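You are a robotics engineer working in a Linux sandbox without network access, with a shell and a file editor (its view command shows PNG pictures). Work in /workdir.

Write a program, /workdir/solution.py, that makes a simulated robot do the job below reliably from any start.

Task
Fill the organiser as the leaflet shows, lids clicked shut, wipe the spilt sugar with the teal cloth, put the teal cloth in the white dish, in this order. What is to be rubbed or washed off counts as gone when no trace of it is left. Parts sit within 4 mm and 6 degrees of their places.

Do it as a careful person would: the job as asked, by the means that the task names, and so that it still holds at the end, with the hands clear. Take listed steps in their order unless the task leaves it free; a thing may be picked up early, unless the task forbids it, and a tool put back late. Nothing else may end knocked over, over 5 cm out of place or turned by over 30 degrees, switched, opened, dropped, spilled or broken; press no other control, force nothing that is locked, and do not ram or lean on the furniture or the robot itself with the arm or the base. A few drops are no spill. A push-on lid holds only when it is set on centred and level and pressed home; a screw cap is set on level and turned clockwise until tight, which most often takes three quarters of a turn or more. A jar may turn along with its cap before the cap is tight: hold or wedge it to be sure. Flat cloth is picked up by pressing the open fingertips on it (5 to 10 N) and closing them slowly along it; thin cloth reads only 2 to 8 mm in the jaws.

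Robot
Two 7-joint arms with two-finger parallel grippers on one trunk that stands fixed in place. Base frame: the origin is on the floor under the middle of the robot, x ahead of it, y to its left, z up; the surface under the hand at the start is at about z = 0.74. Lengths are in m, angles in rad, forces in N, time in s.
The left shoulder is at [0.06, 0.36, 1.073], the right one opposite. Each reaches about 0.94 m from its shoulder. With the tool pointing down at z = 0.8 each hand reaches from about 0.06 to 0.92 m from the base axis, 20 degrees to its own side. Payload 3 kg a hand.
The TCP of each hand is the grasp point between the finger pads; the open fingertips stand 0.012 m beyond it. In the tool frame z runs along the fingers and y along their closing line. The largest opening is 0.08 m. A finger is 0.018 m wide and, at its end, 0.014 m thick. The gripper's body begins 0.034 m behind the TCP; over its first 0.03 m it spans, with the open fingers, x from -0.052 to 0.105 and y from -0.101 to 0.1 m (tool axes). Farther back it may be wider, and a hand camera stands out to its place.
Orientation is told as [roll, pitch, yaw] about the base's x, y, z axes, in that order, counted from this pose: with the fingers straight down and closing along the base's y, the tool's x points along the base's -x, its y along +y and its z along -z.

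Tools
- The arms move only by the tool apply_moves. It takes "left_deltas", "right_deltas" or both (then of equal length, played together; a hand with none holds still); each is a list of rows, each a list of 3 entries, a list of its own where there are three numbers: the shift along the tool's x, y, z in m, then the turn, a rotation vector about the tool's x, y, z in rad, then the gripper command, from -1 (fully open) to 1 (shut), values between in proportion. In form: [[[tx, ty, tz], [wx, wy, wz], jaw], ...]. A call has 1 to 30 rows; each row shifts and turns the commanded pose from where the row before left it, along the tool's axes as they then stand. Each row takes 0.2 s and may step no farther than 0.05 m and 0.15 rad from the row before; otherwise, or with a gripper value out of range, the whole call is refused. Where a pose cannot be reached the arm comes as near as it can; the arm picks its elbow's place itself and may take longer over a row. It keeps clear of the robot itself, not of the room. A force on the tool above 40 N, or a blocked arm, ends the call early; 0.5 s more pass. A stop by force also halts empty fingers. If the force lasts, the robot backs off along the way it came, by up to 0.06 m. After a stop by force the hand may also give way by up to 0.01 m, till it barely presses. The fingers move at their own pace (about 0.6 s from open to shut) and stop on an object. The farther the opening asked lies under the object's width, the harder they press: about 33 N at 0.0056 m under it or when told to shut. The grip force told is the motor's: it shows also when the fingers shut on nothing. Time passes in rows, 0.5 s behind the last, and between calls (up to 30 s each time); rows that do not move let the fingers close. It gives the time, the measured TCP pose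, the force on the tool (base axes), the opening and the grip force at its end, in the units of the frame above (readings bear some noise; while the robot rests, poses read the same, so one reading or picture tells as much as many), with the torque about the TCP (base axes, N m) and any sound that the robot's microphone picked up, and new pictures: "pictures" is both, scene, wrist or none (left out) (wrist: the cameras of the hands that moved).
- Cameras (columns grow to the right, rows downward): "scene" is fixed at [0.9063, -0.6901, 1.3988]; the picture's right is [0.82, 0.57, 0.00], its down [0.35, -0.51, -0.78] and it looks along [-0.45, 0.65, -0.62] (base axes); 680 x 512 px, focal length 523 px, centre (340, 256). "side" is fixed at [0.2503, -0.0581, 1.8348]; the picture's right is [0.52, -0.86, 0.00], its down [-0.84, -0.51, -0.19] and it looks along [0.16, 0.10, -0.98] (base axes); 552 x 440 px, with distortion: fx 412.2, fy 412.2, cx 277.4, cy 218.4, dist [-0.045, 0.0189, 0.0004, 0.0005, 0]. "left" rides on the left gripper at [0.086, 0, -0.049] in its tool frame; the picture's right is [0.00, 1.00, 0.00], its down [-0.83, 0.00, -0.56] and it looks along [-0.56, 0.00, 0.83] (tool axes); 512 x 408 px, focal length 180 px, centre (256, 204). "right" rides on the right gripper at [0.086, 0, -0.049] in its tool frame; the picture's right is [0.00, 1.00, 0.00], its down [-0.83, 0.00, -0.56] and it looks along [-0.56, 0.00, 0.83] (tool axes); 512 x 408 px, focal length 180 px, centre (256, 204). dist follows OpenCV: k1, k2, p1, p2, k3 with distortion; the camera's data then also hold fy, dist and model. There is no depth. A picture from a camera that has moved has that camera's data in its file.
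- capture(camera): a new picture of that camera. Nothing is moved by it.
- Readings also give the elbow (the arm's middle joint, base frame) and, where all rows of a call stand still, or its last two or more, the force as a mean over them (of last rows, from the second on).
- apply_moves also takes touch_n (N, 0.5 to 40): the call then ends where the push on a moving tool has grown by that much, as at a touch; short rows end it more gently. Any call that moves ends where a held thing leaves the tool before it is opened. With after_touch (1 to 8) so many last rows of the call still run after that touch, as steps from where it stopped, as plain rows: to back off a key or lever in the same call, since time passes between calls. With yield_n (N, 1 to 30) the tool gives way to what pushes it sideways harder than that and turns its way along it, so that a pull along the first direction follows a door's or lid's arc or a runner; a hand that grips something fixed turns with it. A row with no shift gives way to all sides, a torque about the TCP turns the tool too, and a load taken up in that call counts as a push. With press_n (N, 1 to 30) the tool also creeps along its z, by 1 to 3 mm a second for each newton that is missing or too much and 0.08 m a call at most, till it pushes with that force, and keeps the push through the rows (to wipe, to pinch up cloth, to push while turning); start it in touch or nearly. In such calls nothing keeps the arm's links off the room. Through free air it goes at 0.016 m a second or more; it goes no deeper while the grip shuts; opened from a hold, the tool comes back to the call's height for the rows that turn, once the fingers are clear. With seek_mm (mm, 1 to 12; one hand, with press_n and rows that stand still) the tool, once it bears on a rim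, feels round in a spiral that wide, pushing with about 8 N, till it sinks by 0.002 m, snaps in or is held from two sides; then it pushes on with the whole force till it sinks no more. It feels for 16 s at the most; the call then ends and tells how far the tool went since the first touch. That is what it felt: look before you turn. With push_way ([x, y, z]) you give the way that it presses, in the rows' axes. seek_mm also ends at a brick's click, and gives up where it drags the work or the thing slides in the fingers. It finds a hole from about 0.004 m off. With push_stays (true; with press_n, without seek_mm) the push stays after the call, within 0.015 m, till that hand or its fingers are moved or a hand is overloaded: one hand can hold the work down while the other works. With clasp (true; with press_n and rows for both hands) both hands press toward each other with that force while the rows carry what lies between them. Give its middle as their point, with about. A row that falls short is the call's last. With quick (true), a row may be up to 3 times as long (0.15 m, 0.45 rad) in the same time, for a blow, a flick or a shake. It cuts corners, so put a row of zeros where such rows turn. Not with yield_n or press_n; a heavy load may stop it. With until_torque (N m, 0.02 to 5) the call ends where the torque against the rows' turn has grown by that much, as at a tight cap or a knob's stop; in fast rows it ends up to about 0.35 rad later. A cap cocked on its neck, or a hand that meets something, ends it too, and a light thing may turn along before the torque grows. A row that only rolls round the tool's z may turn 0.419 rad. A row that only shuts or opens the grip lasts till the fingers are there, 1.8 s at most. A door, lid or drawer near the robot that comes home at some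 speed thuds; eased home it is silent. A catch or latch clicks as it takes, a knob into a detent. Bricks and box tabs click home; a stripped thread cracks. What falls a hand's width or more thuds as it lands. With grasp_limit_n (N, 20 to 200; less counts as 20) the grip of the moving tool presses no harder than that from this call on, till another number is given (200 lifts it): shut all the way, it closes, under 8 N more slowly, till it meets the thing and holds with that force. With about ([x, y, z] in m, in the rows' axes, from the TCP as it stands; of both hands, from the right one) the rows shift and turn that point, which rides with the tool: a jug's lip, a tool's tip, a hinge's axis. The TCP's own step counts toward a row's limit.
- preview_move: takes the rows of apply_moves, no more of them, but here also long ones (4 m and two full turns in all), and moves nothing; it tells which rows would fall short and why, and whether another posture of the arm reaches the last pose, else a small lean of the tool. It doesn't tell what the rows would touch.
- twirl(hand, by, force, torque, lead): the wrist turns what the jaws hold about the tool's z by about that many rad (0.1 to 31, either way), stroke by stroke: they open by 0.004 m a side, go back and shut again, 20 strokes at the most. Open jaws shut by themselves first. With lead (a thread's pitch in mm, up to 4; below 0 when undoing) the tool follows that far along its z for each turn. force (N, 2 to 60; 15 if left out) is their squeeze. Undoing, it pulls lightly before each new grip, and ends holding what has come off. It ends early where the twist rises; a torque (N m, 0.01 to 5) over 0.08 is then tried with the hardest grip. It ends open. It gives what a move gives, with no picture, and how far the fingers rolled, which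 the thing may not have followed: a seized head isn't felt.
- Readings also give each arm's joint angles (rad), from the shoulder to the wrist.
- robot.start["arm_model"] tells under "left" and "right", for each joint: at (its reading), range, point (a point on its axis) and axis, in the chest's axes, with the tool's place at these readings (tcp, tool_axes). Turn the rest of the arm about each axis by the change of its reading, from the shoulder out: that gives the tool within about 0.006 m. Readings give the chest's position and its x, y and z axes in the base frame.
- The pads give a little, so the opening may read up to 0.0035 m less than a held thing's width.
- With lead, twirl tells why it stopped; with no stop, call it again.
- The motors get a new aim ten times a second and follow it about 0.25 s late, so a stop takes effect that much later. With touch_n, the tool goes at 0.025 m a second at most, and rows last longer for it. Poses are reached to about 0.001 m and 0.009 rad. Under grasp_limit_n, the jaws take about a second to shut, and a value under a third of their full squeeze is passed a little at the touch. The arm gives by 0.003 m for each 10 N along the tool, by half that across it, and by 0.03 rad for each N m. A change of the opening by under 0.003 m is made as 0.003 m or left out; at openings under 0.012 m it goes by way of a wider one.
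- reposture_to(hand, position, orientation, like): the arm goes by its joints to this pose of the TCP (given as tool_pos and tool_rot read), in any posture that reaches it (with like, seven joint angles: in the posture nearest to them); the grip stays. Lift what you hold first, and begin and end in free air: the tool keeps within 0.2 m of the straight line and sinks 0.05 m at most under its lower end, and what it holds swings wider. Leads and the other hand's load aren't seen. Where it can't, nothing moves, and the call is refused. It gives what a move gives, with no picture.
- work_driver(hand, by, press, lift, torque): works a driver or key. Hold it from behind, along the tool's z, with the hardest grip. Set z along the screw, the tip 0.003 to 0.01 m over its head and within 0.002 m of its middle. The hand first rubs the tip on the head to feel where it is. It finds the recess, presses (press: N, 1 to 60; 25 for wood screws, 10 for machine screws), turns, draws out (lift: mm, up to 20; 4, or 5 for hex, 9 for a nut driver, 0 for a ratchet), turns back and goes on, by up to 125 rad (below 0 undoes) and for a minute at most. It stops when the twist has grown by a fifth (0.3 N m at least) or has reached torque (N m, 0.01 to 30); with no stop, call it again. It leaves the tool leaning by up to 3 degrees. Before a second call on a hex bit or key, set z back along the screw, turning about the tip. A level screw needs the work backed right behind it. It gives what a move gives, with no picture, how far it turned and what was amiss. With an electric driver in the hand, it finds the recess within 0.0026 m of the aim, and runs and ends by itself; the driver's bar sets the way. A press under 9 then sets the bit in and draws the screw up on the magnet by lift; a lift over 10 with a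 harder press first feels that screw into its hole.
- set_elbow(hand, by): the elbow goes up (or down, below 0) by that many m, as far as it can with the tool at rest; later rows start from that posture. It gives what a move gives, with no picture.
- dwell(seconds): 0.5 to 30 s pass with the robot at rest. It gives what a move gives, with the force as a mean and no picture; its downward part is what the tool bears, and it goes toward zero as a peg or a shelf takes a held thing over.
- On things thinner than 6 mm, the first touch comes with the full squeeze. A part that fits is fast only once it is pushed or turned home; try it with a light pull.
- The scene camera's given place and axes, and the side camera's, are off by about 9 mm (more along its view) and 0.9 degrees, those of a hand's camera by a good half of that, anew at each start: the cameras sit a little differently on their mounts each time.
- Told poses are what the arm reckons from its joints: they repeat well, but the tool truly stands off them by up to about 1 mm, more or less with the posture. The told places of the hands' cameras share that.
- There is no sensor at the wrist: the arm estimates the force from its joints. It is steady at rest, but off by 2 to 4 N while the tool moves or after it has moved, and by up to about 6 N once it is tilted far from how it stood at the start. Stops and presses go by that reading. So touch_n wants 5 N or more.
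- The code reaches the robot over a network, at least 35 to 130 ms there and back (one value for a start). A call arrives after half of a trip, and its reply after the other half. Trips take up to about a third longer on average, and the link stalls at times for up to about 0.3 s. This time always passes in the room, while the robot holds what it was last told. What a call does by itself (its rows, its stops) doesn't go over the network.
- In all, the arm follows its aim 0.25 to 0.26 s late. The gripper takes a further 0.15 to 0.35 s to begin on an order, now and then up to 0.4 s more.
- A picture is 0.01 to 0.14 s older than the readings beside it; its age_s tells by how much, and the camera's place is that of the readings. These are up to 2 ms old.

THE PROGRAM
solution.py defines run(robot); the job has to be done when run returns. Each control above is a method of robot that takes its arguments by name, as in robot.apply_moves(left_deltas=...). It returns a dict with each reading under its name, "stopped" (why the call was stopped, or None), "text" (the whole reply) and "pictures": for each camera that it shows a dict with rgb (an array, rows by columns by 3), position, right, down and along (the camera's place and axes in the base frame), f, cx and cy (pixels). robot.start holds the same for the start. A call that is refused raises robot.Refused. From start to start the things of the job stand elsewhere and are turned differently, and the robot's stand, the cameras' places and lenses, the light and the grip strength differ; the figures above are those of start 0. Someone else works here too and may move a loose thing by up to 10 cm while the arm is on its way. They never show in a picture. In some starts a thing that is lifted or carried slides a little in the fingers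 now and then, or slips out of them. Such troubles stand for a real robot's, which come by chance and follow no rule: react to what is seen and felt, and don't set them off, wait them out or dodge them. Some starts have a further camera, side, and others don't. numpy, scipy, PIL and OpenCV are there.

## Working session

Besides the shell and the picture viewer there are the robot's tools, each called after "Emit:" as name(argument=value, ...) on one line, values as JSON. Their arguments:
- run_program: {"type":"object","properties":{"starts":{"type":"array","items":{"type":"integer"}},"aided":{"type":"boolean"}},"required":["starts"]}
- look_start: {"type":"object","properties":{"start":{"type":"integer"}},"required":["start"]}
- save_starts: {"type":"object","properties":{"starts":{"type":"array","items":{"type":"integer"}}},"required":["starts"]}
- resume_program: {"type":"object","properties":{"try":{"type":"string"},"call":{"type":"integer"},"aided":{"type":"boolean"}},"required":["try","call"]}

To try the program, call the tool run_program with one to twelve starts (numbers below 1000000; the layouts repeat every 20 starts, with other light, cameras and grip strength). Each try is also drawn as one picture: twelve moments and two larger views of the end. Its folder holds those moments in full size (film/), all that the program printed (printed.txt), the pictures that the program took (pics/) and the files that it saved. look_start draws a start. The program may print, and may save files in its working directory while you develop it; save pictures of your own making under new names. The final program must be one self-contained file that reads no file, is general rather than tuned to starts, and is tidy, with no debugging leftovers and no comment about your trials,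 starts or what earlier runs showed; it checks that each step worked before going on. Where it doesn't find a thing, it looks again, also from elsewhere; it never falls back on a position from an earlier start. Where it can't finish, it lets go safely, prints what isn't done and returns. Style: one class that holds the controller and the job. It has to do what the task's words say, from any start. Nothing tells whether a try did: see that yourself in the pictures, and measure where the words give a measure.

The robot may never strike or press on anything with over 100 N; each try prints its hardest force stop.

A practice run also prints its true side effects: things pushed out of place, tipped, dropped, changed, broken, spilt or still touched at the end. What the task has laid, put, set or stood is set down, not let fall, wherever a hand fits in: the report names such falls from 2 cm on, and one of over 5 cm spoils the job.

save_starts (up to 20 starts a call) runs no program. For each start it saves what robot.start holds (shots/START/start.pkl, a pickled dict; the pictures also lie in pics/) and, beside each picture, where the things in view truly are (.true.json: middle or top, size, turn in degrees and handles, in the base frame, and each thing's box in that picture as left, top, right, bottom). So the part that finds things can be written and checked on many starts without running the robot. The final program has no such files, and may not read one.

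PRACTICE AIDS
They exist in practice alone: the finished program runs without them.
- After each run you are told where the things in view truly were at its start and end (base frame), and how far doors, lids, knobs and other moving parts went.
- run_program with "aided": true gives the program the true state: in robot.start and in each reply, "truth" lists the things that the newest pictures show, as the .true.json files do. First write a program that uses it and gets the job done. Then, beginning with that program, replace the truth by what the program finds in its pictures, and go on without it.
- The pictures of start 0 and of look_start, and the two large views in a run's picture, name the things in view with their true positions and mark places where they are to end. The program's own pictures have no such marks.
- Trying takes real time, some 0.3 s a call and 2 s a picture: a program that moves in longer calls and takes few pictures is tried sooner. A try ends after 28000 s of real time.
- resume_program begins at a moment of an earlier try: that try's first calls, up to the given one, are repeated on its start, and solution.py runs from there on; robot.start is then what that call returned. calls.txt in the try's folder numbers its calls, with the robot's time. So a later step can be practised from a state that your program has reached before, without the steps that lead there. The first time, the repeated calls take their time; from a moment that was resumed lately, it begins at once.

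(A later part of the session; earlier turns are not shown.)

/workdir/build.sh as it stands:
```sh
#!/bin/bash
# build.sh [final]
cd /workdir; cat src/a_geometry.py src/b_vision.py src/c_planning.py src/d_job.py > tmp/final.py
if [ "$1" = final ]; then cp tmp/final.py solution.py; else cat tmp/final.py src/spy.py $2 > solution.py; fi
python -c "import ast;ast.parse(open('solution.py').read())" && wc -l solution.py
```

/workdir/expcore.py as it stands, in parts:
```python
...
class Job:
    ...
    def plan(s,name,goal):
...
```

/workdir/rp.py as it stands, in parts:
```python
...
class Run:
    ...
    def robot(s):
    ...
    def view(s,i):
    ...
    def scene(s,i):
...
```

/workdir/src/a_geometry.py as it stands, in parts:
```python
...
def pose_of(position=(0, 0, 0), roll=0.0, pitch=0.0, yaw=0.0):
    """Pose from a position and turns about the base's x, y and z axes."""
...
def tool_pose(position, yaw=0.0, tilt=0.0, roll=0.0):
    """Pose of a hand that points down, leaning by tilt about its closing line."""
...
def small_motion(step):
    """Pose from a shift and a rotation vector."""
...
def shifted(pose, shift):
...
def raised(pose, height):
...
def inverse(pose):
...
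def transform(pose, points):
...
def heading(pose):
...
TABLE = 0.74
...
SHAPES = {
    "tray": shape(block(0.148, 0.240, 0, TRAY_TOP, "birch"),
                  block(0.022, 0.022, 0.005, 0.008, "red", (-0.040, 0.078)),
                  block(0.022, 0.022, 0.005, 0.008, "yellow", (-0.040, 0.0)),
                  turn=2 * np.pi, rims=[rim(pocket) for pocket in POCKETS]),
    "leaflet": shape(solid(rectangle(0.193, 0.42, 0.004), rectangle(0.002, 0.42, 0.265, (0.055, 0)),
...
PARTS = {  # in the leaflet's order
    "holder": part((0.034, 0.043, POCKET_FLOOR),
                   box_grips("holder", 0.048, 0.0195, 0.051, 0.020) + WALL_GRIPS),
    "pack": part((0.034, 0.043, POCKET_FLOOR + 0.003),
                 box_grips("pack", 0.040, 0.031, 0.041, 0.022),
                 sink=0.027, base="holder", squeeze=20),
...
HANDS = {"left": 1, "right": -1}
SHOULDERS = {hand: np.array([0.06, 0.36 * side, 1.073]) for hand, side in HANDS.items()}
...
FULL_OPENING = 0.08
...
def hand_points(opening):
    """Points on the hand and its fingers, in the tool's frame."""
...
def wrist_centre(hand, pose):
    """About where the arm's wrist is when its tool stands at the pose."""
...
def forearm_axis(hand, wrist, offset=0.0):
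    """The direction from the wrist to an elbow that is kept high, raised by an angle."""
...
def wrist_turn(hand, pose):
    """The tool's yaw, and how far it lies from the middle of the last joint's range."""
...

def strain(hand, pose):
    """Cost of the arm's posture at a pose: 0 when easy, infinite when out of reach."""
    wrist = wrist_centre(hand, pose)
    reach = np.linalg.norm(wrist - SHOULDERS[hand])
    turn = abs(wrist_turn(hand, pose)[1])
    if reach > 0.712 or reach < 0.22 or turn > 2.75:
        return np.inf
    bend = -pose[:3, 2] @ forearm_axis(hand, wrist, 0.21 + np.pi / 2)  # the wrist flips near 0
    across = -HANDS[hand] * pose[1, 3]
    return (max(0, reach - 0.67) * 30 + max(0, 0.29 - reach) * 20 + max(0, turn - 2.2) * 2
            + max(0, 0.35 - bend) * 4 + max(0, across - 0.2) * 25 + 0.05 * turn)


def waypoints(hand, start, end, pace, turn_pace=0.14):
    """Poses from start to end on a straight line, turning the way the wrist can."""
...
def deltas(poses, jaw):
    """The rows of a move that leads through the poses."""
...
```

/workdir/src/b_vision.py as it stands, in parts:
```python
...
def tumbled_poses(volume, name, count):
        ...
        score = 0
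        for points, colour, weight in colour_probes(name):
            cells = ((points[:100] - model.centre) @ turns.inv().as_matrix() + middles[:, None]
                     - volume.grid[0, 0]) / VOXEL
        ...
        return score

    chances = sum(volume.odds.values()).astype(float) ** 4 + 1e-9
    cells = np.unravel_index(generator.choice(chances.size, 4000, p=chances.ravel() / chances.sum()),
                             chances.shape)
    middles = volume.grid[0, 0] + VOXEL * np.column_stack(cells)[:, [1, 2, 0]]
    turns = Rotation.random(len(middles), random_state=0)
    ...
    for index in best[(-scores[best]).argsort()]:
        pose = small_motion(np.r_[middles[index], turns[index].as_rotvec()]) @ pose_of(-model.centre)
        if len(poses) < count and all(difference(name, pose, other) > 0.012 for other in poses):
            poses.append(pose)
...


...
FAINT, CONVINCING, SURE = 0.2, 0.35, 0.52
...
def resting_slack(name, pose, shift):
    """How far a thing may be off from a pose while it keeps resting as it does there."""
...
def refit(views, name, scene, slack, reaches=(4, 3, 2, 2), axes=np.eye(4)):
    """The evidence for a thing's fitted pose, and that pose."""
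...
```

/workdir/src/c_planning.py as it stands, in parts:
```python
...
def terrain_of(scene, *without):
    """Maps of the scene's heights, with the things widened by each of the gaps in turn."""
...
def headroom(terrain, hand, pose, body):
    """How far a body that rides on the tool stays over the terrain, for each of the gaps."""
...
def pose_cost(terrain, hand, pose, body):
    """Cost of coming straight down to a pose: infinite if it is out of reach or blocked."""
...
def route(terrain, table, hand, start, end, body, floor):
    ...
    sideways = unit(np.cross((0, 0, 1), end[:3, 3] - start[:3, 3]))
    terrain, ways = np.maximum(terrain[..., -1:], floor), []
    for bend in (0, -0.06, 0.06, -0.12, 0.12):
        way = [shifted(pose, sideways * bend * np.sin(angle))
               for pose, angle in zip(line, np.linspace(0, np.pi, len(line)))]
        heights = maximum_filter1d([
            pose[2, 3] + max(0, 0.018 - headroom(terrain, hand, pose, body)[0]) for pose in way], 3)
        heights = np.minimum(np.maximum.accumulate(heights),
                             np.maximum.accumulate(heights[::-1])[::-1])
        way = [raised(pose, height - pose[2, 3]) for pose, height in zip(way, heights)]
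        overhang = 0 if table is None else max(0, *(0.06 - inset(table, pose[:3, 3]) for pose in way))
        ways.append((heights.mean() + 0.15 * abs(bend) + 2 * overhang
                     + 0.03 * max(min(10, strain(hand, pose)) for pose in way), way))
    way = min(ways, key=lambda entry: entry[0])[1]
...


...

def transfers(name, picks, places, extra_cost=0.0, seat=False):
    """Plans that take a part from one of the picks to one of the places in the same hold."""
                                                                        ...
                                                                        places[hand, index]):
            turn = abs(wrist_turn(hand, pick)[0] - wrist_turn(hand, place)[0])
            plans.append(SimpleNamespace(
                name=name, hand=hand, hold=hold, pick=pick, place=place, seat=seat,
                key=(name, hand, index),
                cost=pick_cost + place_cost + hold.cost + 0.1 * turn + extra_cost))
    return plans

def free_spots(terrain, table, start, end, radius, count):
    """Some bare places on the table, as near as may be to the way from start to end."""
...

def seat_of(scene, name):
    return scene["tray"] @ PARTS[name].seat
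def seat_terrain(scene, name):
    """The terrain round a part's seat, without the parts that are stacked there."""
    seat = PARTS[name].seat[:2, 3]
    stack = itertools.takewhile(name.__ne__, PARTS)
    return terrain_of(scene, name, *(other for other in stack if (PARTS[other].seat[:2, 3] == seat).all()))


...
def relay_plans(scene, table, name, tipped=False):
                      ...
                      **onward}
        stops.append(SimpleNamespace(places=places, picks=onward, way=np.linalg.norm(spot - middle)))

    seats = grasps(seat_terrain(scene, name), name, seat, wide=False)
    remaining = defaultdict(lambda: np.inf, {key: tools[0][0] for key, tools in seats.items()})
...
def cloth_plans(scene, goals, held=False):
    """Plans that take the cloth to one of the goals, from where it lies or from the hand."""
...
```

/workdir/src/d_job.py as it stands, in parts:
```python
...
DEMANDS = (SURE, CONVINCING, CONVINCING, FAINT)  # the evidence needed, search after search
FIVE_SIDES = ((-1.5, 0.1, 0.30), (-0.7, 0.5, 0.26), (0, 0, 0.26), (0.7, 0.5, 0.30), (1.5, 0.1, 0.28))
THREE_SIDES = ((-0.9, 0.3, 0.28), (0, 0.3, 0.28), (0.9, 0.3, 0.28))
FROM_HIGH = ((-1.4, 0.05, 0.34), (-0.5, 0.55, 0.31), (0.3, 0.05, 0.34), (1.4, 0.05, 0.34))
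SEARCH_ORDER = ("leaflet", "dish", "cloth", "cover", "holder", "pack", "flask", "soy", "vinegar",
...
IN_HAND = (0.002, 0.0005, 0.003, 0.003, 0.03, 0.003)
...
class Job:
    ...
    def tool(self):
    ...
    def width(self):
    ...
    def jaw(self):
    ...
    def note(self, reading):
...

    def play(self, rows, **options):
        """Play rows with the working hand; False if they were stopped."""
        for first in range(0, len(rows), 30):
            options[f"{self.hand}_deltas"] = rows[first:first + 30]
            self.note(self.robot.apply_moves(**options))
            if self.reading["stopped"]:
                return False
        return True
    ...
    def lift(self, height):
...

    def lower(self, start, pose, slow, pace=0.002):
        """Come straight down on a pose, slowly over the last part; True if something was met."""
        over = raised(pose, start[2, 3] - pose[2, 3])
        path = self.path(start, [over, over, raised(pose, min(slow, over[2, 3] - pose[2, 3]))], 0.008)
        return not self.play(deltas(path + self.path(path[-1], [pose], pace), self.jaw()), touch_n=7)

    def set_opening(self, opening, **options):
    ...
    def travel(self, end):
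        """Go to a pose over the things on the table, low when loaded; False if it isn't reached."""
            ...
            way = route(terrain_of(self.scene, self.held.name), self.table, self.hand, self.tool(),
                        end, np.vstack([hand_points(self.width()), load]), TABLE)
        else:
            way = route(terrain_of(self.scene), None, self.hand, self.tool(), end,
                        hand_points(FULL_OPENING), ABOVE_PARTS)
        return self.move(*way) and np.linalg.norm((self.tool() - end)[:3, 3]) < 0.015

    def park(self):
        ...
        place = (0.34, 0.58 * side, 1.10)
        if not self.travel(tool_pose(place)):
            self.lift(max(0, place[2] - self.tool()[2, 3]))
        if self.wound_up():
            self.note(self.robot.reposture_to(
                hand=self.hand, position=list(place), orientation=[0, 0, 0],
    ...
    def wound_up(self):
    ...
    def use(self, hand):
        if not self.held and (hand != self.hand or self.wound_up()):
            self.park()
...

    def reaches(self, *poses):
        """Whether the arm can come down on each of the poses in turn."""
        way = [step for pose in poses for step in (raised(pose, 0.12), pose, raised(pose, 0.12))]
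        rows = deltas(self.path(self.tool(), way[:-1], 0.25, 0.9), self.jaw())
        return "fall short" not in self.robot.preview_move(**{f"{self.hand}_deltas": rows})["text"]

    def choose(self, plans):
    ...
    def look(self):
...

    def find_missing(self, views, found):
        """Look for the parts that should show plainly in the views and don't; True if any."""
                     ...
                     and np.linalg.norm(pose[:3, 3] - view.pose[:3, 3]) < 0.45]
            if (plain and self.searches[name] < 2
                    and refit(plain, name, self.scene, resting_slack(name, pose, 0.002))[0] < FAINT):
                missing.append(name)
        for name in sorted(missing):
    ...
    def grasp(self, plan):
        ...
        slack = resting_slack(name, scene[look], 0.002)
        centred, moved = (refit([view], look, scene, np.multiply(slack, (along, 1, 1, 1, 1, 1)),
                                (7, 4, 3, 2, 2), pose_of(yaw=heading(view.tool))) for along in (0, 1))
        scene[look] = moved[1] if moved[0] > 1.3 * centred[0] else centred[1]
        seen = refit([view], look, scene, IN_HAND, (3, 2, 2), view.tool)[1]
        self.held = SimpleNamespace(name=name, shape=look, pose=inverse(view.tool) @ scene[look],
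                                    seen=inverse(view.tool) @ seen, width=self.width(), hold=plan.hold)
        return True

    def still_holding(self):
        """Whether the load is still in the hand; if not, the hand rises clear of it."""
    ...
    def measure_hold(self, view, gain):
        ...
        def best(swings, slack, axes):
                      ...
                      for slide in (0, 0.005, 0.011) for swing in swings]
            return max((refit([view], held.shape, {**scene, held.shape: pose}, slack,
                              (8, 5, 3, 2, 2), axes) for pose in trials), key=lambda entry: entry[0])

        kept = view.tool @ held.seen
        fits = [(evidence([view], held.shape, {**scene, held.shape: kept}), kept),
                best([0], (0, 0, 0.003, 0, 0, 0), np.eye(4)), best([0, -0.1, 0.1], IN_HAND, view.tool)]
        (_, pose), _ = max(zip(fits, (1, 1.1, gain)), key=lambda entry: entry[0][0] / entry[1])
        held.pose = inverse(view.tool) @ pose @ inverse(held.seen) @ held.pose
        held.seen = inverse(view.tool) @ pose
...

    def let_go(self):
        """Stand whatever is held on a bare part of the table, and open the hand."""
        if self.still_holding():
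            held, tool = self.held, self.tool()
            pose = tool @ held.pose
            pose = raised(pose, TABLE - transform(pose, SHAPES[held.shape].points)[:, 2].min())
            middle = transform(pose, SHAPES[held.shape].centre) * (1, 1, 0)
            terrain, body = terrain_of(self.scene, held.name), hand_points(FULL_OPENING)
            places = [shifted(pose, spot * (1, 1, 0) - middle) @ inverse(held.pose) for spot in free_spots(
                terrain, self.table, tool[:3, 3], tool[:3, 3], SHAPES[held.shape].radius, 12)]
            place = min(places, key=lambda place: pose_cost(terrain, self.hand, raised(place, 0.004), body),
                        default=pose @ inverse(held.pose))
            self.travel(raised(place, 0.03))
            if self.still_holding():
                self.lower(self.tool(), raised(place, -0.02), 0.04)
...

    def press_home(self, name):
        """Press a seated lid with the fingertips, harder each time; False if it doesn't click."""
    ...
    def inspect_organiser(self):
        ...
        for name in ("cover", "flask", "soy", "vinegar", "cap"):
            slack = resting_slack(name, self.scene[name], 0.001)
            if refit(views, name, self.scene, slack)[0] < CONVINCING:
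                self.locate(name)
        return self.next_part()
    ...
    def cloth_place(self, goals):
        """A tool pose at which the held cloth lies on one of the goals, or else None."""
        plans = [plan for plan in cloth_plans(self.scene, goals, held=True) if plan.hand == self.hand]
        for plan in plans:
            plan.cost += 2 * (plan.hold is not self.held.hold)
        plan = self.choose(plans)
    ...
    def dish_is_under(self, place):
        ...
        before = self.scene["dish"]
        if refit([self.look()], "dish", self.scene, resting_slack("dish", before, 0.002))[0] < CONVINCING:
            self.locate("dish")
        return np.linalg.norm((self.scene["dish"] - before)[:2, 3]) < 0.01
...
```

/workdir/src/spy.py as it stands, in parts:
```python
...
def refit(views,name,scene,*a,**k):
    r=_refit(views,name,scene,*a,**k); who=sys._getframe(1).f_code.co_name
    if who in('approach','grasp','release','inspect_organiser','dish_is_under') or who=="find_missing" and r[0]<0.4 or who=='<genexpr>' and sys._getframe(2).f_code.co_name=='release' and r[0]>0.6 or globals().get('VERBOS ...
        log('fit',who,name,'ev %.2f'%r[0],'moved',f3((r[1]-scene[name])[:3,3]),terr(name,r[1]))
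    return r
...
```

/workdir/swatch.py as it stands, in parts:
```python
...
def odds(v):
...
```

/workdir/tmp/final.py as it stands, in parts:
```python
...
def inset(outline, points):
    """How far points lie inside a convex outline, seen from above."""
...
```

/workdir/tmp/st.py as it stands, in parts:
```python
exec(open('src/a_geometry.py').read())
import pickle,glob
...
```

```bash
cd /workdir && cp -r src tmp/src_033 && python - <<'E'
import re
def sub(f,a,b):
    s=open(f).read(); assert s.count(a)==1,(f,a,s.count(a)); open(f,'w').write(s.replace(a,b))
A='src/a_geometry.py'; C='src/c_planning.py'; D='src/d_job.py'
sub(A,'''def strain(hand, pose):
    """Cost of the arm's posture at a pose: 0 when easy, infinite when out of reach."""
    wrist = wrist_centre(hand, pose)
    reach = np.linalg.norm(wrist - SHOULDERS[hand])
    turn = abs(wrist_turn(hand, pose)[1])
    if reach > 0.712 or reach < 0.22 or turn > 2.75:
        return np.inf
    bend = -pose[:3, 2] @ forearm_axis(hand, wrist, 0.21 + np.pi / 2)  # the wrist flips near 0
    across = -HANDS[hand] * pose[1, 3]
    return (max(0, reach - 0.67) * 30 + max(0, 0.29 - reach) * 20 + max(0, turn - 2.2) * 2
            + max(0, 0.35 - bend) * 4 + max(0, across - 0.2) * 25 + 0.05 * turn)
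''','''def wrist_bend(hand, pose):
    """About how far the wrist is bent at a pose; it flips over as that passes through 0."""
    return -pose[:3, 2] @ forearm_axis(hand, wrist_centre(hand, pose), 0.21 + np.pi / 2)


def strain(hand, pose):
    """Cost of the arm's posture at a pose: 0 when easy, infinite when out of reach."""
    wrist = wrist_centre(hand, pose)
    reach, gap = (np.linalg.norm(wrist - SHOULDERS[hand] * (1, side, 1)) for side in (1, -1))
    turn = abs(wrist_turn(hand, pose)[1])
    if reach > 0.712 or reach < 0.22 or gap < 0.25 or turn > 2.75:
        return np.inf
    across = -HANDS[hand] * pose[1, 3]
    return (max(0, reach - 0.67) * 30 + max(0, 0.29 - reach) * 20 + max(0, turn - 2.2) * 2
            + max(0, 0.35 - wrist_bend(hand, pose)) * 4 + max(0, across - 0.2) * 25 + 0.05 * turn)
''')
sub(C,'''    terrain, ways = np.maximum(terrain[..., -1:], floor), []
    for bend in (0, -0.06, 0.06, -0.12, 0.12):
        way = [shifted(pose, sideways * bend * np.sin(angle))
               for pose, angle in zip(line, np.linspace(0, np.pi, len(line)))]
        heights = maximum_filter1d([
            pose[2, 3] + max(0, 0.018 - headroom(terrain, hand, pose, body)[0]) for pose in way], 3)
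''','''    terrain, ways = np.maximum(terrain[..., -1:], floor), []
    least_bend = min(0.2, *(wrist_bend(hand, raised(pose, 0.05)) for pose in (start, end)))
    for detour in (0, -0.06, 0.06, -0.12, 0.12):
        way = [shifted(pose, sideways * detour * np.sin(angle))
               for pose, angle in zip(line, np.linspace(0, np.pi, len(line)))]
        heights = maximum_filter1d([
            pose[2, 3] + max(0, 0.018 - headroom(terrain, hand, pose, body)[0],
                             min(0.15, 0.3 * (least_bend - wrist_bend(hand, pose))))
            for pose in way], 3)
''')
sub(C,'''        overhang = 0 if table is None else max(0, *(0.06 - inset(table, pose[:3, 3]) for pose in way))
        ways.append((heights.mean() + 0.15 * abs(bend) + 2 * overhang
''','''        overhang = 0 if table is None else 0.06 - inset(table, np.array(way)[:, :3, 3]).min()
        ways.append((heights.mean() + 0.15 * abs(detour) + 2 * max(0, overhang)
''')
sub(C,'''def transfers(name''','''def carry_cost(hand, pick, place):
    """Cost of the wrist's turn on a low way between two poses, and of its nearly flipping there."""
    turn = abs(wrist_turn(hand, pick)[0] - wrist_turn(hand, place)[0])
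    bends = [wrist_bend(hand, raised(pose, 0.06))
             for pose in waypoints(hand, pick, place, 0.2, 0.6)[:-1]]
    return 0.1 * turn + 5 * (0.2 - min([0.2, *bends]))


def transfers(name''')
sub(C,'''            turn = abs(wrist_turn(hand, pick)[0] - wrist_turn(hand, place)[0])
            plans.append(SimpleNamespace(
                name=name, hand=hand, hold=hold, pick=pick, place=place, seat=seat,
                key=(name, hand, index),
                cost=pick_cost + place_cost + hold.cost + 0.1 * turn + extra_cost))
''','''            cost = pick_cost + place_cost + hold.cost + carry_cost(hand, pick, place) + extra_cost
            plans.append(SimpleNamespace(name=name, hand=hand, hold=hold, pick=pick, place=place,
                                         seat=seat, cost=cost, key=(name, hand, index)))
''')
sub(D,'''    def play(self, rows, **options):
        """Play rows with the working hand; False if they were stopped."""
        for first in range(0, len(rows), 30):
            options[f"{self.hand}_deltas"] = rows[first:first + 30]
            self.note(self.robot.apply_moves(**options))
            if self.reading["stopped"]:
''','''    def fell_short(self):
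        return "out of reach" in self.reading["text"]

    def play(self, rows, **options):
        """Play rows with the working hand; False if they were stopped."""
        for first in range(0, len(rows), 30):
            options[f"{self.hand}_deltas"] = rows[first:first + 30]
            self.note(self.robot.apply_moves(**options))
            if self.reading["stopped"] or self.fell_short():
''')
sub(D,'''                        end, np.vstack([hand_points(self.width()), load]), TABLE)
        else:
''','''                        end, np.vstack([hand_points(self.width()), load]), TABLE)
            if not self.can_follow(way):
                return False
        else:
''')
sub(D,'''        if not self.travel(tool_pose(place)):
            self.lift(max(0, place[2] - self.tool()[2, 3]))
        if self.wound_up():
''','''        if not (there := self.travel(tool_pose(place))):
            self.lift(max(0, place[2] - self.tool()[2, 3]))
        if not there or self.wound_up():
''')
sub(D,'''(hand != self.hand or self.wound_up()):''','''(hand != self.hand or self.wound_up() or self.fell_short()):''')
sub(D,'''    def reaches(self, *poses):
        """Whether the arm can come down on each of the poses in turn."""
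        way = [step for pose in poses for step in (raised(pose, 0.12), pose, raised(pose, 0.12))]
        rows = deltas(self.path(self.tool(), way[:-1], 0.25, 0.9), self.jaw())
        return "fall short" not in self.robot.preview_move(**{f"{self.hand}_deltas": rows})["text"]
''','''    def can_follow(self, poses):
        """Whether the arm can lead the tool through some poses."""
        path = np.array(self.path(self.tool(), poses, 0.25, 0.9))
        rows = deltas(path[np.linspace(0, len(path) - 1, min(31, len(path)), dtype=int)], self.jaw())
        return "fall short" not in self.robot.preview_move(**{f"{self.hand}_deltas": rows})["text"]

    def reaches(self, *poses):
        """Whether the arm can come down on each of the poses in turn."""
        way = [step for pose in poses for step in (raised(pose, 0.12), pose, raised(pose, 0.12))]
        return self.can_follow(way[:-1])
''')
E
grep -h "out of reach" runs/023_start{13,19,5,9}/log.txt runs/024_start1[04]/log.txt runs/030_start0/log.txt | cut -c1-300; cat tp1.py; awk 'length>100{print FILENAME":"FNR": "length}' src/[a-d]*.py
```

```text
#210  right=30 t 318.9 [523.5 -323.8 974.8] [-0.1 -20.0 16.3] F [0.0 -0.3 -0.3] w 0.0456 q3 1.03  ['right hand out of reach, approached as far as the arm can: row 16 (row 16: joint 5, 6 at its end (1 is at the shoulder); short by 0.021 m and 0.035 rad)']
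   #200  right=28 t 371.6 [512.2 -296.1 961.5] [-0.3 -17.8 6.9] F [0.6 1.5 1.0] w 0.0469 q3 0.67  ['right hand out of reach, approached as far as the arm can: row 11 (row 11: joint 5, 6 at its end (1 is at the shoulder); short by 0.017 m and 0.017 rad)']
   #252  left=18 t 477.4 [484.6 -206.5 1064.3] [0.1 29.8 0.0] F [-2.0 0.1 0.8] w 0.0108 q3 0.38  ['left hand out of reach, approached as far as the arm can: row 12 (row 12: the arm is stretched; short by 0.024 m and 0.017 rad)']
   #254  left=13 t 479.1 [485.4 -206.9 1064.4] [0.0 29.7 0.1] F [-2.1 0.6 0.0] w 0.0108 q3 0.38  ['left hand out of reach, approached as far as the arm can: row 3 (row 3: the arm is stretched; short by 0.023 m and 0.0 rad)']
   #256  left=10 t 480.2 [484.2 -205.7 1069.0] [0.0 29.7 0.1] F [-2.4 0.2 -0.8] w 0.0108 q3 0.39  ['left hand out of reach, approached as far as the arm can: row 1 (row 1: the arm is stretched; short by 0.006 m and 0.0 rad)']
   #274  left=20 t 515.5 [482.9 -193.6 1065.1] [0.0 29.4 -7.4] F [-1.6 -1.0 0.4] w 0.0101 q3 0.38  ['left hand out of reach, approached as far as the arm can: row 12 (row 12: the arm is stretched; short by 0.013 m and 0.035 rad)']
   #276  left=14 t 516.9 [482.4 -193.3 1065.2] [0.1 29.4 -7.3] F [-1.8 -0.8 0.1] w 0.0101 q3 0.39  ['left hand out of reach, approached as far as the arm can: row 3 (row 3: the arm is stretched; short by 0.023 m and 0.035 rad)']
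   #278  left=10 t 518.0 [481.7 -193.0 1069.7] [0.1 29.3 -7.3] F [-2.3 -1.1 1.1] w 0.0101 q3 0.39  ['left hand out of reach, approached as far as the arm can: row 1 (row 1: the arm is stretched; short by 0.006 m and 0.0 rad)']
  #173  right=30 t 338.4 [525.9 -275.6 948.4] [0.0 -17.3 19.0] F [0.4 1.1 -2.2] w 0.0459 q3 0.72  ['right hand out of reach, approached as far as the arm can: row 13 (row 13: joint 5, 6 at its end (1 is at the shoulder); short by 0.024 m and 0.035 rad)']
  #175  left=19 t 346.4 [316.3 -324.2 886.5] [-0.2 8.9 -150.4] F [1.4 2.6 -0.2] w 0.0585 q3 1.49  ['left hand out of reach, approached as far as the arm can: row 18 (row 18: the arm would meet the other arm; short by 0.017 m and 0.0 rad)']
  #250  left=18 t 553.0 [570.2 25.4 918.0] [1.2 45.2 -128.0] F [-0.3 2.3 0.3] w 0.0279 q3 -1.66  ['left hand out of reach, approached as far as the arm can: row 14 (row 14: joint 1 at its end (1 is at the shoulder); short by 0.004 m and 0.017 rad)']
  #251  left=15 t 554.3 [567.5 21.1 925.5] [1.1 45.1 -128.2] F [-1.0 2.0 -0.2] w 0.0279 q3 -1.56  ['left hand out of reach, approached as far as the arm can: row 3 (row 3: joint 1 at its end (1 is at the shoulder); short by 0.02 m and 0.0 rad)']
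  #252  touch_n=7 left=30 t 555.0 [567.8 21.4 925.1] [1.2 45.0 -128.1] F [-1.6 1.5 0.4] w 0.0279 q3 -1.54  ['left hand out of reach, approached as far as the arm can: row 1 (row 1: joint 1 at its end (1 is at the shoulder); short by 0.008 m and 0.0 rad)']
#1297  left=6 t 1778.7 [205.3 -203.5 756.9] [1.0 2.1 -108.9] F [1.9 -0.9 -0.4] w 0.0467 q3 0.31 STOP ['left hand out of reach, approached as far as the arm can: row 4 (row 4: the arm would meet the other arm; short by 0.014 m and 0.0 rad)', 'stopped in row 5 (left hand): the force on the tool passed
from vt import *
import json
def layout(k):
    tr={}
    for f in sorted(glob.glob(f'shots/{k}/pics/*.true.json')):
        d=json.load(open(f)); d=d if isinstance(d,list) else d.get('things',d)
        for t in d:
            if t['name'] in NAMES and 'centre' in t: tr[NAMES[t['name']]]=t
    sc=tposes({'truth':tr}); x,y=sc['tray'][:2,3]
    x0=x-0.3; table=np.array([(x0,y-0.6),(x0,y+0.6),(x0+0.7,y+0.6),(x0+0.7,y-0.6)])
    return sc,table
def show(p):
    f=lambda T:'%.2f/%.0f'%(wrist_turn(p.hand,T)[0],np.degrees(Rotation.from_matrix((T@FINGERS_DOWN)[:3,:3]).as_euler('xyz')[1]))
    return '%s %s c%.1f g%.1f %s>%s'%(p.name,p.hand[0],p.cost,p.hold.cost,f(p.pick),f(p.place))
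if __name__=='__main__':
  for k in map(int,sys.argv[1:]):
    sc,table=layout(k); t0=time.time(); out=[]
    for n in PARTS:
        pl=seat_plans(sc,n)
        if not pl:
            pl=relay_plans(sc,table,n)
            if pl: p=min(pl,key=lambda p:p.cost); out.append('RELAY '+show(p)+str(p.place[:2,3]))
            else: out.append('NOPLAN '+n)
        else:
            p=min(pl,key=lambda p:p.cost)
            if p.cost>2: out.append(show(p))
        sc[n]=seat_of(sc,n)
    print(k,len(sc),'%.0fs'%(time.time()-t0),' | '.join(out),flush=True)
src/b_vision.py:230: 101
src/b_vision.py:245: 101
src/c_planning.py:190: 107
src/c_planning.py:216: 101
src/c_planning.py:262: 101
src/d_job.py:9: 101
src/d_job.py:104: 102
src/d_job.py:105: 101
src/d_job.py:151: 101
src/d_job.py:301: 101
src/d_job.py:411: 102
src/d_job.py:415: 103
src/d_job.py:437: 101
src/d_job.py:441: 103
src/d_job.py:496: 107
src/d_job.py:498: 108
src/d_job.py:562: 102
src/d_job.py:627: 106
```

```bash
cd /workdir && python - <<'E'
def sub(f,a,b):
    s=open(f).read(); assert s.count(a)==1,(f,a,s.count(a)); open(f,'w').write(s.replace(a,b))
A='src/a_geometry.py'; B='src/b_vision.py'; C='src/c_planning.py'; D='src/d_job.py'
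sub(B,'''    chances = sum(volume.odds.values()).astype(float) ** 4 + 1e-9
    cells = np.unravel_index(generator.choice(chances.size, 4000, p=chances.ravel() / chances.sum()),
                             chances.shape)
''','''    chances = sum(volume.odds.values()).astype(float) ** 4 + 1e-9
    draws = generator.choice(chances.size, 4000, p=chances.ravel() / chances.sum())
    cells = np.unravel_index(draws, chances.shape)
''')
sub(B,'''        pose = small_motion(np.r_[middles[index], turns[index].as_rotvec()]) @ pose_of(-model.centre)
''','''        middle = small_motion(np.r_[middles[index], turns[index].as_rotvec()])
        pose = middle @ pose_of(-model.centre)
''')
sub(C,'''    seat = PARTS[name].seat[:2, 3]
    stack = itertools.takewhile(name.__ne__, PARTS)
    return terrain_of(scene, name, *(other for other in stack if (PARTS[other].seat[:2, 3] == seat).all()))
''','''    seat, earlier = PARTS[name].seat[:2, 3], list(PARTS)[:list(PARTS).index(name)]
    stack = [other for other in earlier if (PARTS[other].seat[:2, 3] == seat).all()]
    return terrain_of(scene, name, *stack)
''')
sub(C,'''        stops.append(SimpleNamespace(places=places, picks=onward, way=np.linalg.norm(spot - middle)))
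''','''        stops.append(SimpleNamespace(places=places, picks=onward,
                                     way=np.linalg.norm(spot - middle)))
''')
sub(C,'''                plans.append(SimpleNamespace(
                    name=name, hand=hand, hold=hold, pick=hold.pose, place=hold.pose,
                    cost=cost + hold.cost + 4 * abs(share) + 300 * rise, key=(name, "rough", index)))
''','''                cost += hold.cost + 4 * abs(share) + 300 * rise
                plans.append(SimpleNamespace(
                    name=name, hand=hand, hold=hold, pick=hold.pose, place=hold.pose, cost=cost,
                    key=(name, "rough", index)))
''')
sub(D,'''FIVE_SIDES = ((-1.5, 0.1, 0.30), (-0.7, 0.5, 0.26), (0, 0, 0.26), (0.7, 0.5, 0.30), (1.5, 0.1, 0.28))
''','''FIVE_SIDES = ((-1.5, 0.1, 0.30), (-0.7, 0.5, 0.26), (0, 0, 0.26), (0.7, 0.5, 0.30),
              (1.5, 0.1, 0.28))
''')
sub(D,'''        over = raised(pose, start[2, 3] - pose[2, 3])
        path = self.path(start, [over, over, raised(pose, min(slow, over[2, 3] - pose[2, 3]))], 0.008)
        return not self.play(deltas(path + self.path(path[-1], [pose], pace), self.jaw()), touch_n=7)
''','''        height = start[2, 3] - pose[2, 3]
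        over = raised(pose, height)
        path = self.path(start, [over, over, raised(pose, min(slow, height))], 0.008)
        path += self.path(path[-1], [pose], 0.002)
        return not self.play(deltas(path, self.jaw()), touch_n=7)
''')
sub(D,'''def lower(self, start, pose, slow, pace=0.002):''','''def lower(self, start, pose, slow):''')
sub(D,'''        rows = deltas(path[np.linspace(0, len(path) - 1, min(31, len(path)), dtype=int)], self.jaw())
''','''        kept = np.linspace(0, len(path) - 1, min(31, len(path)), dtype=int)
        rows = deltas(path[kept], self.jaw())
''')
sub(D,'''            if (plain and self.searches[name] < 2
                    and refit(plain, name, self.scene, resting_slack(name, pose, 0.002))[0] < FAINT):
''','''            if plain and self.searches[name] < 2 and self.confirm(plain, name, 0.002) < FAINT:
''')
sub(D,'''    def find_missing(self''','''    def confirm(self, views, name, shift):
        """The evidence in some views that a thing still rests about where the scene has it."""
        return refit(views, name, self.scene, resting_slack(name, self.scene[name], shift))[0]

    def find_missing(self''')
sub(D,'''        centred, moved = (refit([view], look, scene, np.multiply(slack, (along, 1, 1, 1, 1, 1)),
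                                (7, 4, 3, 2, 2), pose_of(yaw=heading(view.tool))) for along in (0, 1))
''','''        centred, moved = (refit([view], look, scene, np.multiply(slack, (along, 1, 1, 1, 1, 1)),
                                (7, 4, 3, 2, 2), pose_of(yaw=heading(view.tool)))
                          for along in (0, 1))
''')
sub(D,'''        self.held = SimpleNamespace(name=name, shape=look, pose=inverse(view.tool) @ scene[look],
                                    seen=inverse(view.tool) @ seen, width=self.width(), hold=plan.hold)
''','''        self.held = SimpleNamespace(
            name=name, shape=look, hold=plan.hold, width=self.width(),
            pose=inverse(view.tool) @ scene[look], seen=inverse(view.tool) @ seen)
''')
sub(D,'''                best([0], (0, 0, 0.003, 0, 0, 0), np.eye(4)), best([0, -0.1, 0.1], IN_HAND, view.tool)]
''','''                best([0], (0, 0, 0.003, 0, 0, 0), np.eye(4)),
                best([0, -0.1, 0.1], IN_HAND, view.tool)]
''')
sub(D,'''            return max((refit([view], held.shape, {**scene, held.shape: pose}, slack,
                              (8, 5, 3, 2, 2), axes) for pose in trials), key=lambda entry: entry[0])
''','''            fits = [refit([view], held.shape, {**scene, held.shape: pose}, slack, (8, 5, 3, 2, 2),
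                          axes) for pose in trials]
            return max(fits, key=lambda entry: entry[0])
''')
s=open(D).read(); i=s.index('    def let_go(self):'); j=s.index('    def press_home(self')
s=s[:i]+'''    def let_go(self):
        """Stand whatever is held on a bare part of the table, and open the hand."""
        if not self.still_holding():
            return
        held = self.held
        place = resting_place(self.scene, self.table, self.hand, self.tool(), held)
        self.travel(raised(place, 0.03))
        if self.still_holding():
            tool = self.tool()
            self.lower(tool, raised(tool, place[2, 3] - tool[2, 3] - 0.02), 0.04)
            self.scene[held.name], self.held = self.tool() @ held.pose, None
            self.set_opening(held.hold.wide)

'''+s[j:]
open(D,'w').write(s)
sub(C,'''def seat_of(scene, name):''','''def resting_place(scene, table, hand, tool, held):
    """A pose near the tool's, turned alike, at which its load rests on a bare part of the table."""
    model, terrain = SHAPES[held.shape], terrain_of(scene, held.name)
    lowest = transform(tool @ held.pose, model.points)[:, 2].min()
    under = np.append(transform(tool @ held.pose, model.centre)[:2], lowest)
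    spots = free_spots(terrain, table, under, under, model.radius, 12) or [(*under[:2], TABLE)]
    body = hand_points(FULL_OPENING)
    return min((shifted(tool, spot - under) for spot in spots),
               key=lambda place: pose_cost(terrain, hand, raised(place, 0.004), body))


def seat_of(scene, name):''')
sub(D,'''            slack = resting_slack(name, self.scene[name], 0.001)
            if refit(views, name, self.scene, slack)[0] < CONVINCING:
''','''            if self.confirm(views, name, 0.001) < CONVINCING:
''')
sub(D,'''        plans = [plan for plan in cloth_plans(self.scene, goals, held=True) if plan.hand == self.hand]
''','''        plans = [plan for plan in cloth_plans(self.scene, goals, held=True)
                 if plan.hand == self.hand]
''')
sub(D,'''        if refit([self.look()], "dish", self.scene, resting_slack("dish", before, 0.002))[0] < CONVINCING:
''','''        if self.confirm([self.look()], "dish", 0.002) < CONVINCING:
''')
s=open('src/spy.py').read()
s=s.replace('''who=sys._getframe(1).f_code.co_name
''','''who=sys._getframe(1).f_code.co_name
    if who=='confirm': who=sys._getframe(2).f_code.co_name
''');open('src/spy.py','w').write(s)
E
awk 'length>100{print FILENAME":"FNR": "length}' src/[a-d]*.py; ./build.sh; head -20 vt.py; time python tp1.py $(seq 0 19)
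```

```text
2075 solution.py
import time
exec(open('src/a_geometry.py').read()+open('src/b_vision.py').read()+open('src/c_planning.py').read())
from data import *
def tposes(c):
    out={}
    for n,t in c['truth'].items():
        if n=='sugar': out['tray']=pose_of((t['centre'][0]+0.175,t['centre'][1]+0.025,0.74))
        elif t.get('tilt',0)<2: out[n]=pose_of((*t['centre'][:2],t.get('foot_top_z',[0.74])[0] if n not in('leaflet','cloth') else 0.74),yaw=np.radians(t.get('yaw',0)+(90 if n=='leaflet' else 0)))
    return out
def mkviews(S,idx,corr=None):
    W={h:np.median([(w:=table_colour(c['rgb']))/w[1] for c in S[:16] if c['cam']==h],0) for h in HANDS}
    return [make_view(S[i]['cam'],S[i],W[S[i]['cam']]*table_colour(S[i]['rgb'])[1],S[i]['state'][S[i]['cam']+'_grip_width'],corr and corr[S[i]['cam']]) for i in idx]
def draw(v,scene,names=None,k=2,crop=None):
    im=cv2.resize(np.clip(v.image*(0.6+0.4*v.clear[...,None])*1.2,0,255).astype(np.uint8),None,fx=k,fy=k,interpolation=cv2.INTER_CUBIC)
    for n in names or scene:
        e,ch=visible_edges(v,n,scene)
        for p,c in zip(project(v,transform(scene[n],e[:,0])),ch): cv2.circle(im,tuple(np.round(((p+0.5)*k-0.5)*16).astype(int)),8,(0,255,0) if c>=0 else (255,0,255),-1,cv2.LINE_AA,4)
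    if crop:
        p=project(v,transform(scene[crop[0]],SHAPES[crop[0]].centre)); im=cv2.getRectSubPix(im,(crop[1],crop[2]),tuple(float(x) for x in np.clip(p*k,0,(512*k,408*k))))
    return im
0 12 5s pot r c2.6 g0.0 1.08/18>2.27/18
1 11 4s pot r c2.7 g0.0 1.01/18>2.27/18
2 12 5s pot r c3.6 g0.0 -0.02/18>2.27/18 | cap r c2.4 g0.0 -0.21/9>2.44/9
3 12 5s pot r c4.6 g0.0 0.12/18>2.27/18
4 11 4s pot r c2.9 g0.0 0.82/18>2.27/18
5 11 4s pot r c2.5 g0.0 1.34/-27>0.70/-27
6 10 4s pot r c2.7 g0.0 0.65/18>2.27/18
7 11 5s pot r c2.6 g0.0 1.26/18>2.27/18
8 12 5s 
9 12 5s pot r c2.6 g0.0 1.22/18>2.27/18
10 12 5s holder l c2.9 g2.5 -0.66/0>-1.57/0 | pack r c4.0 g1.5 -0.42/9>1.57/9 | cover r c4.5 g1.5 1.82/9>1.57/9 | cap r c2.1 g0.0 0.33/18>2.44/18
11 11 5s pot r c2.7 g0.0 1.20/18>2.27/18
12 12 5s 
13 11 4s pot r c2.7 g0.0 1.75/-27>0.70/-27
14 12 5s pot r c2.9 g0.0 0.77/18>2.27/18
15 11 5s 
16 11 5s pot l c2.6 g0.0 -2.95/27>-2.62/27 | cap l c2.1 g0.0 -1.62/9>-2.62/9
17 12 5s holder l c2.4 g0.0 -2.48/-9>-1.57/-9 | pack l c3.2 g1.5 -0.02/18>-1.57/18
18 12 5s pot r c2.8 g0.0 0.51/18>2.27/18
19 12 5s holder l c2.0 g1.5 -1.38/9>-1.57/9 | pack l c2.7 g1.5 -0.31/27>-1.57/27 | pot r c2.8 g0.0 0.66/18>2.27/18
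real	1m34.859s
user	1m32.958s
sys	0m1.745s
```

```bash
cd /workdir; ./build.sh
```

```text
2075 solution.py
```

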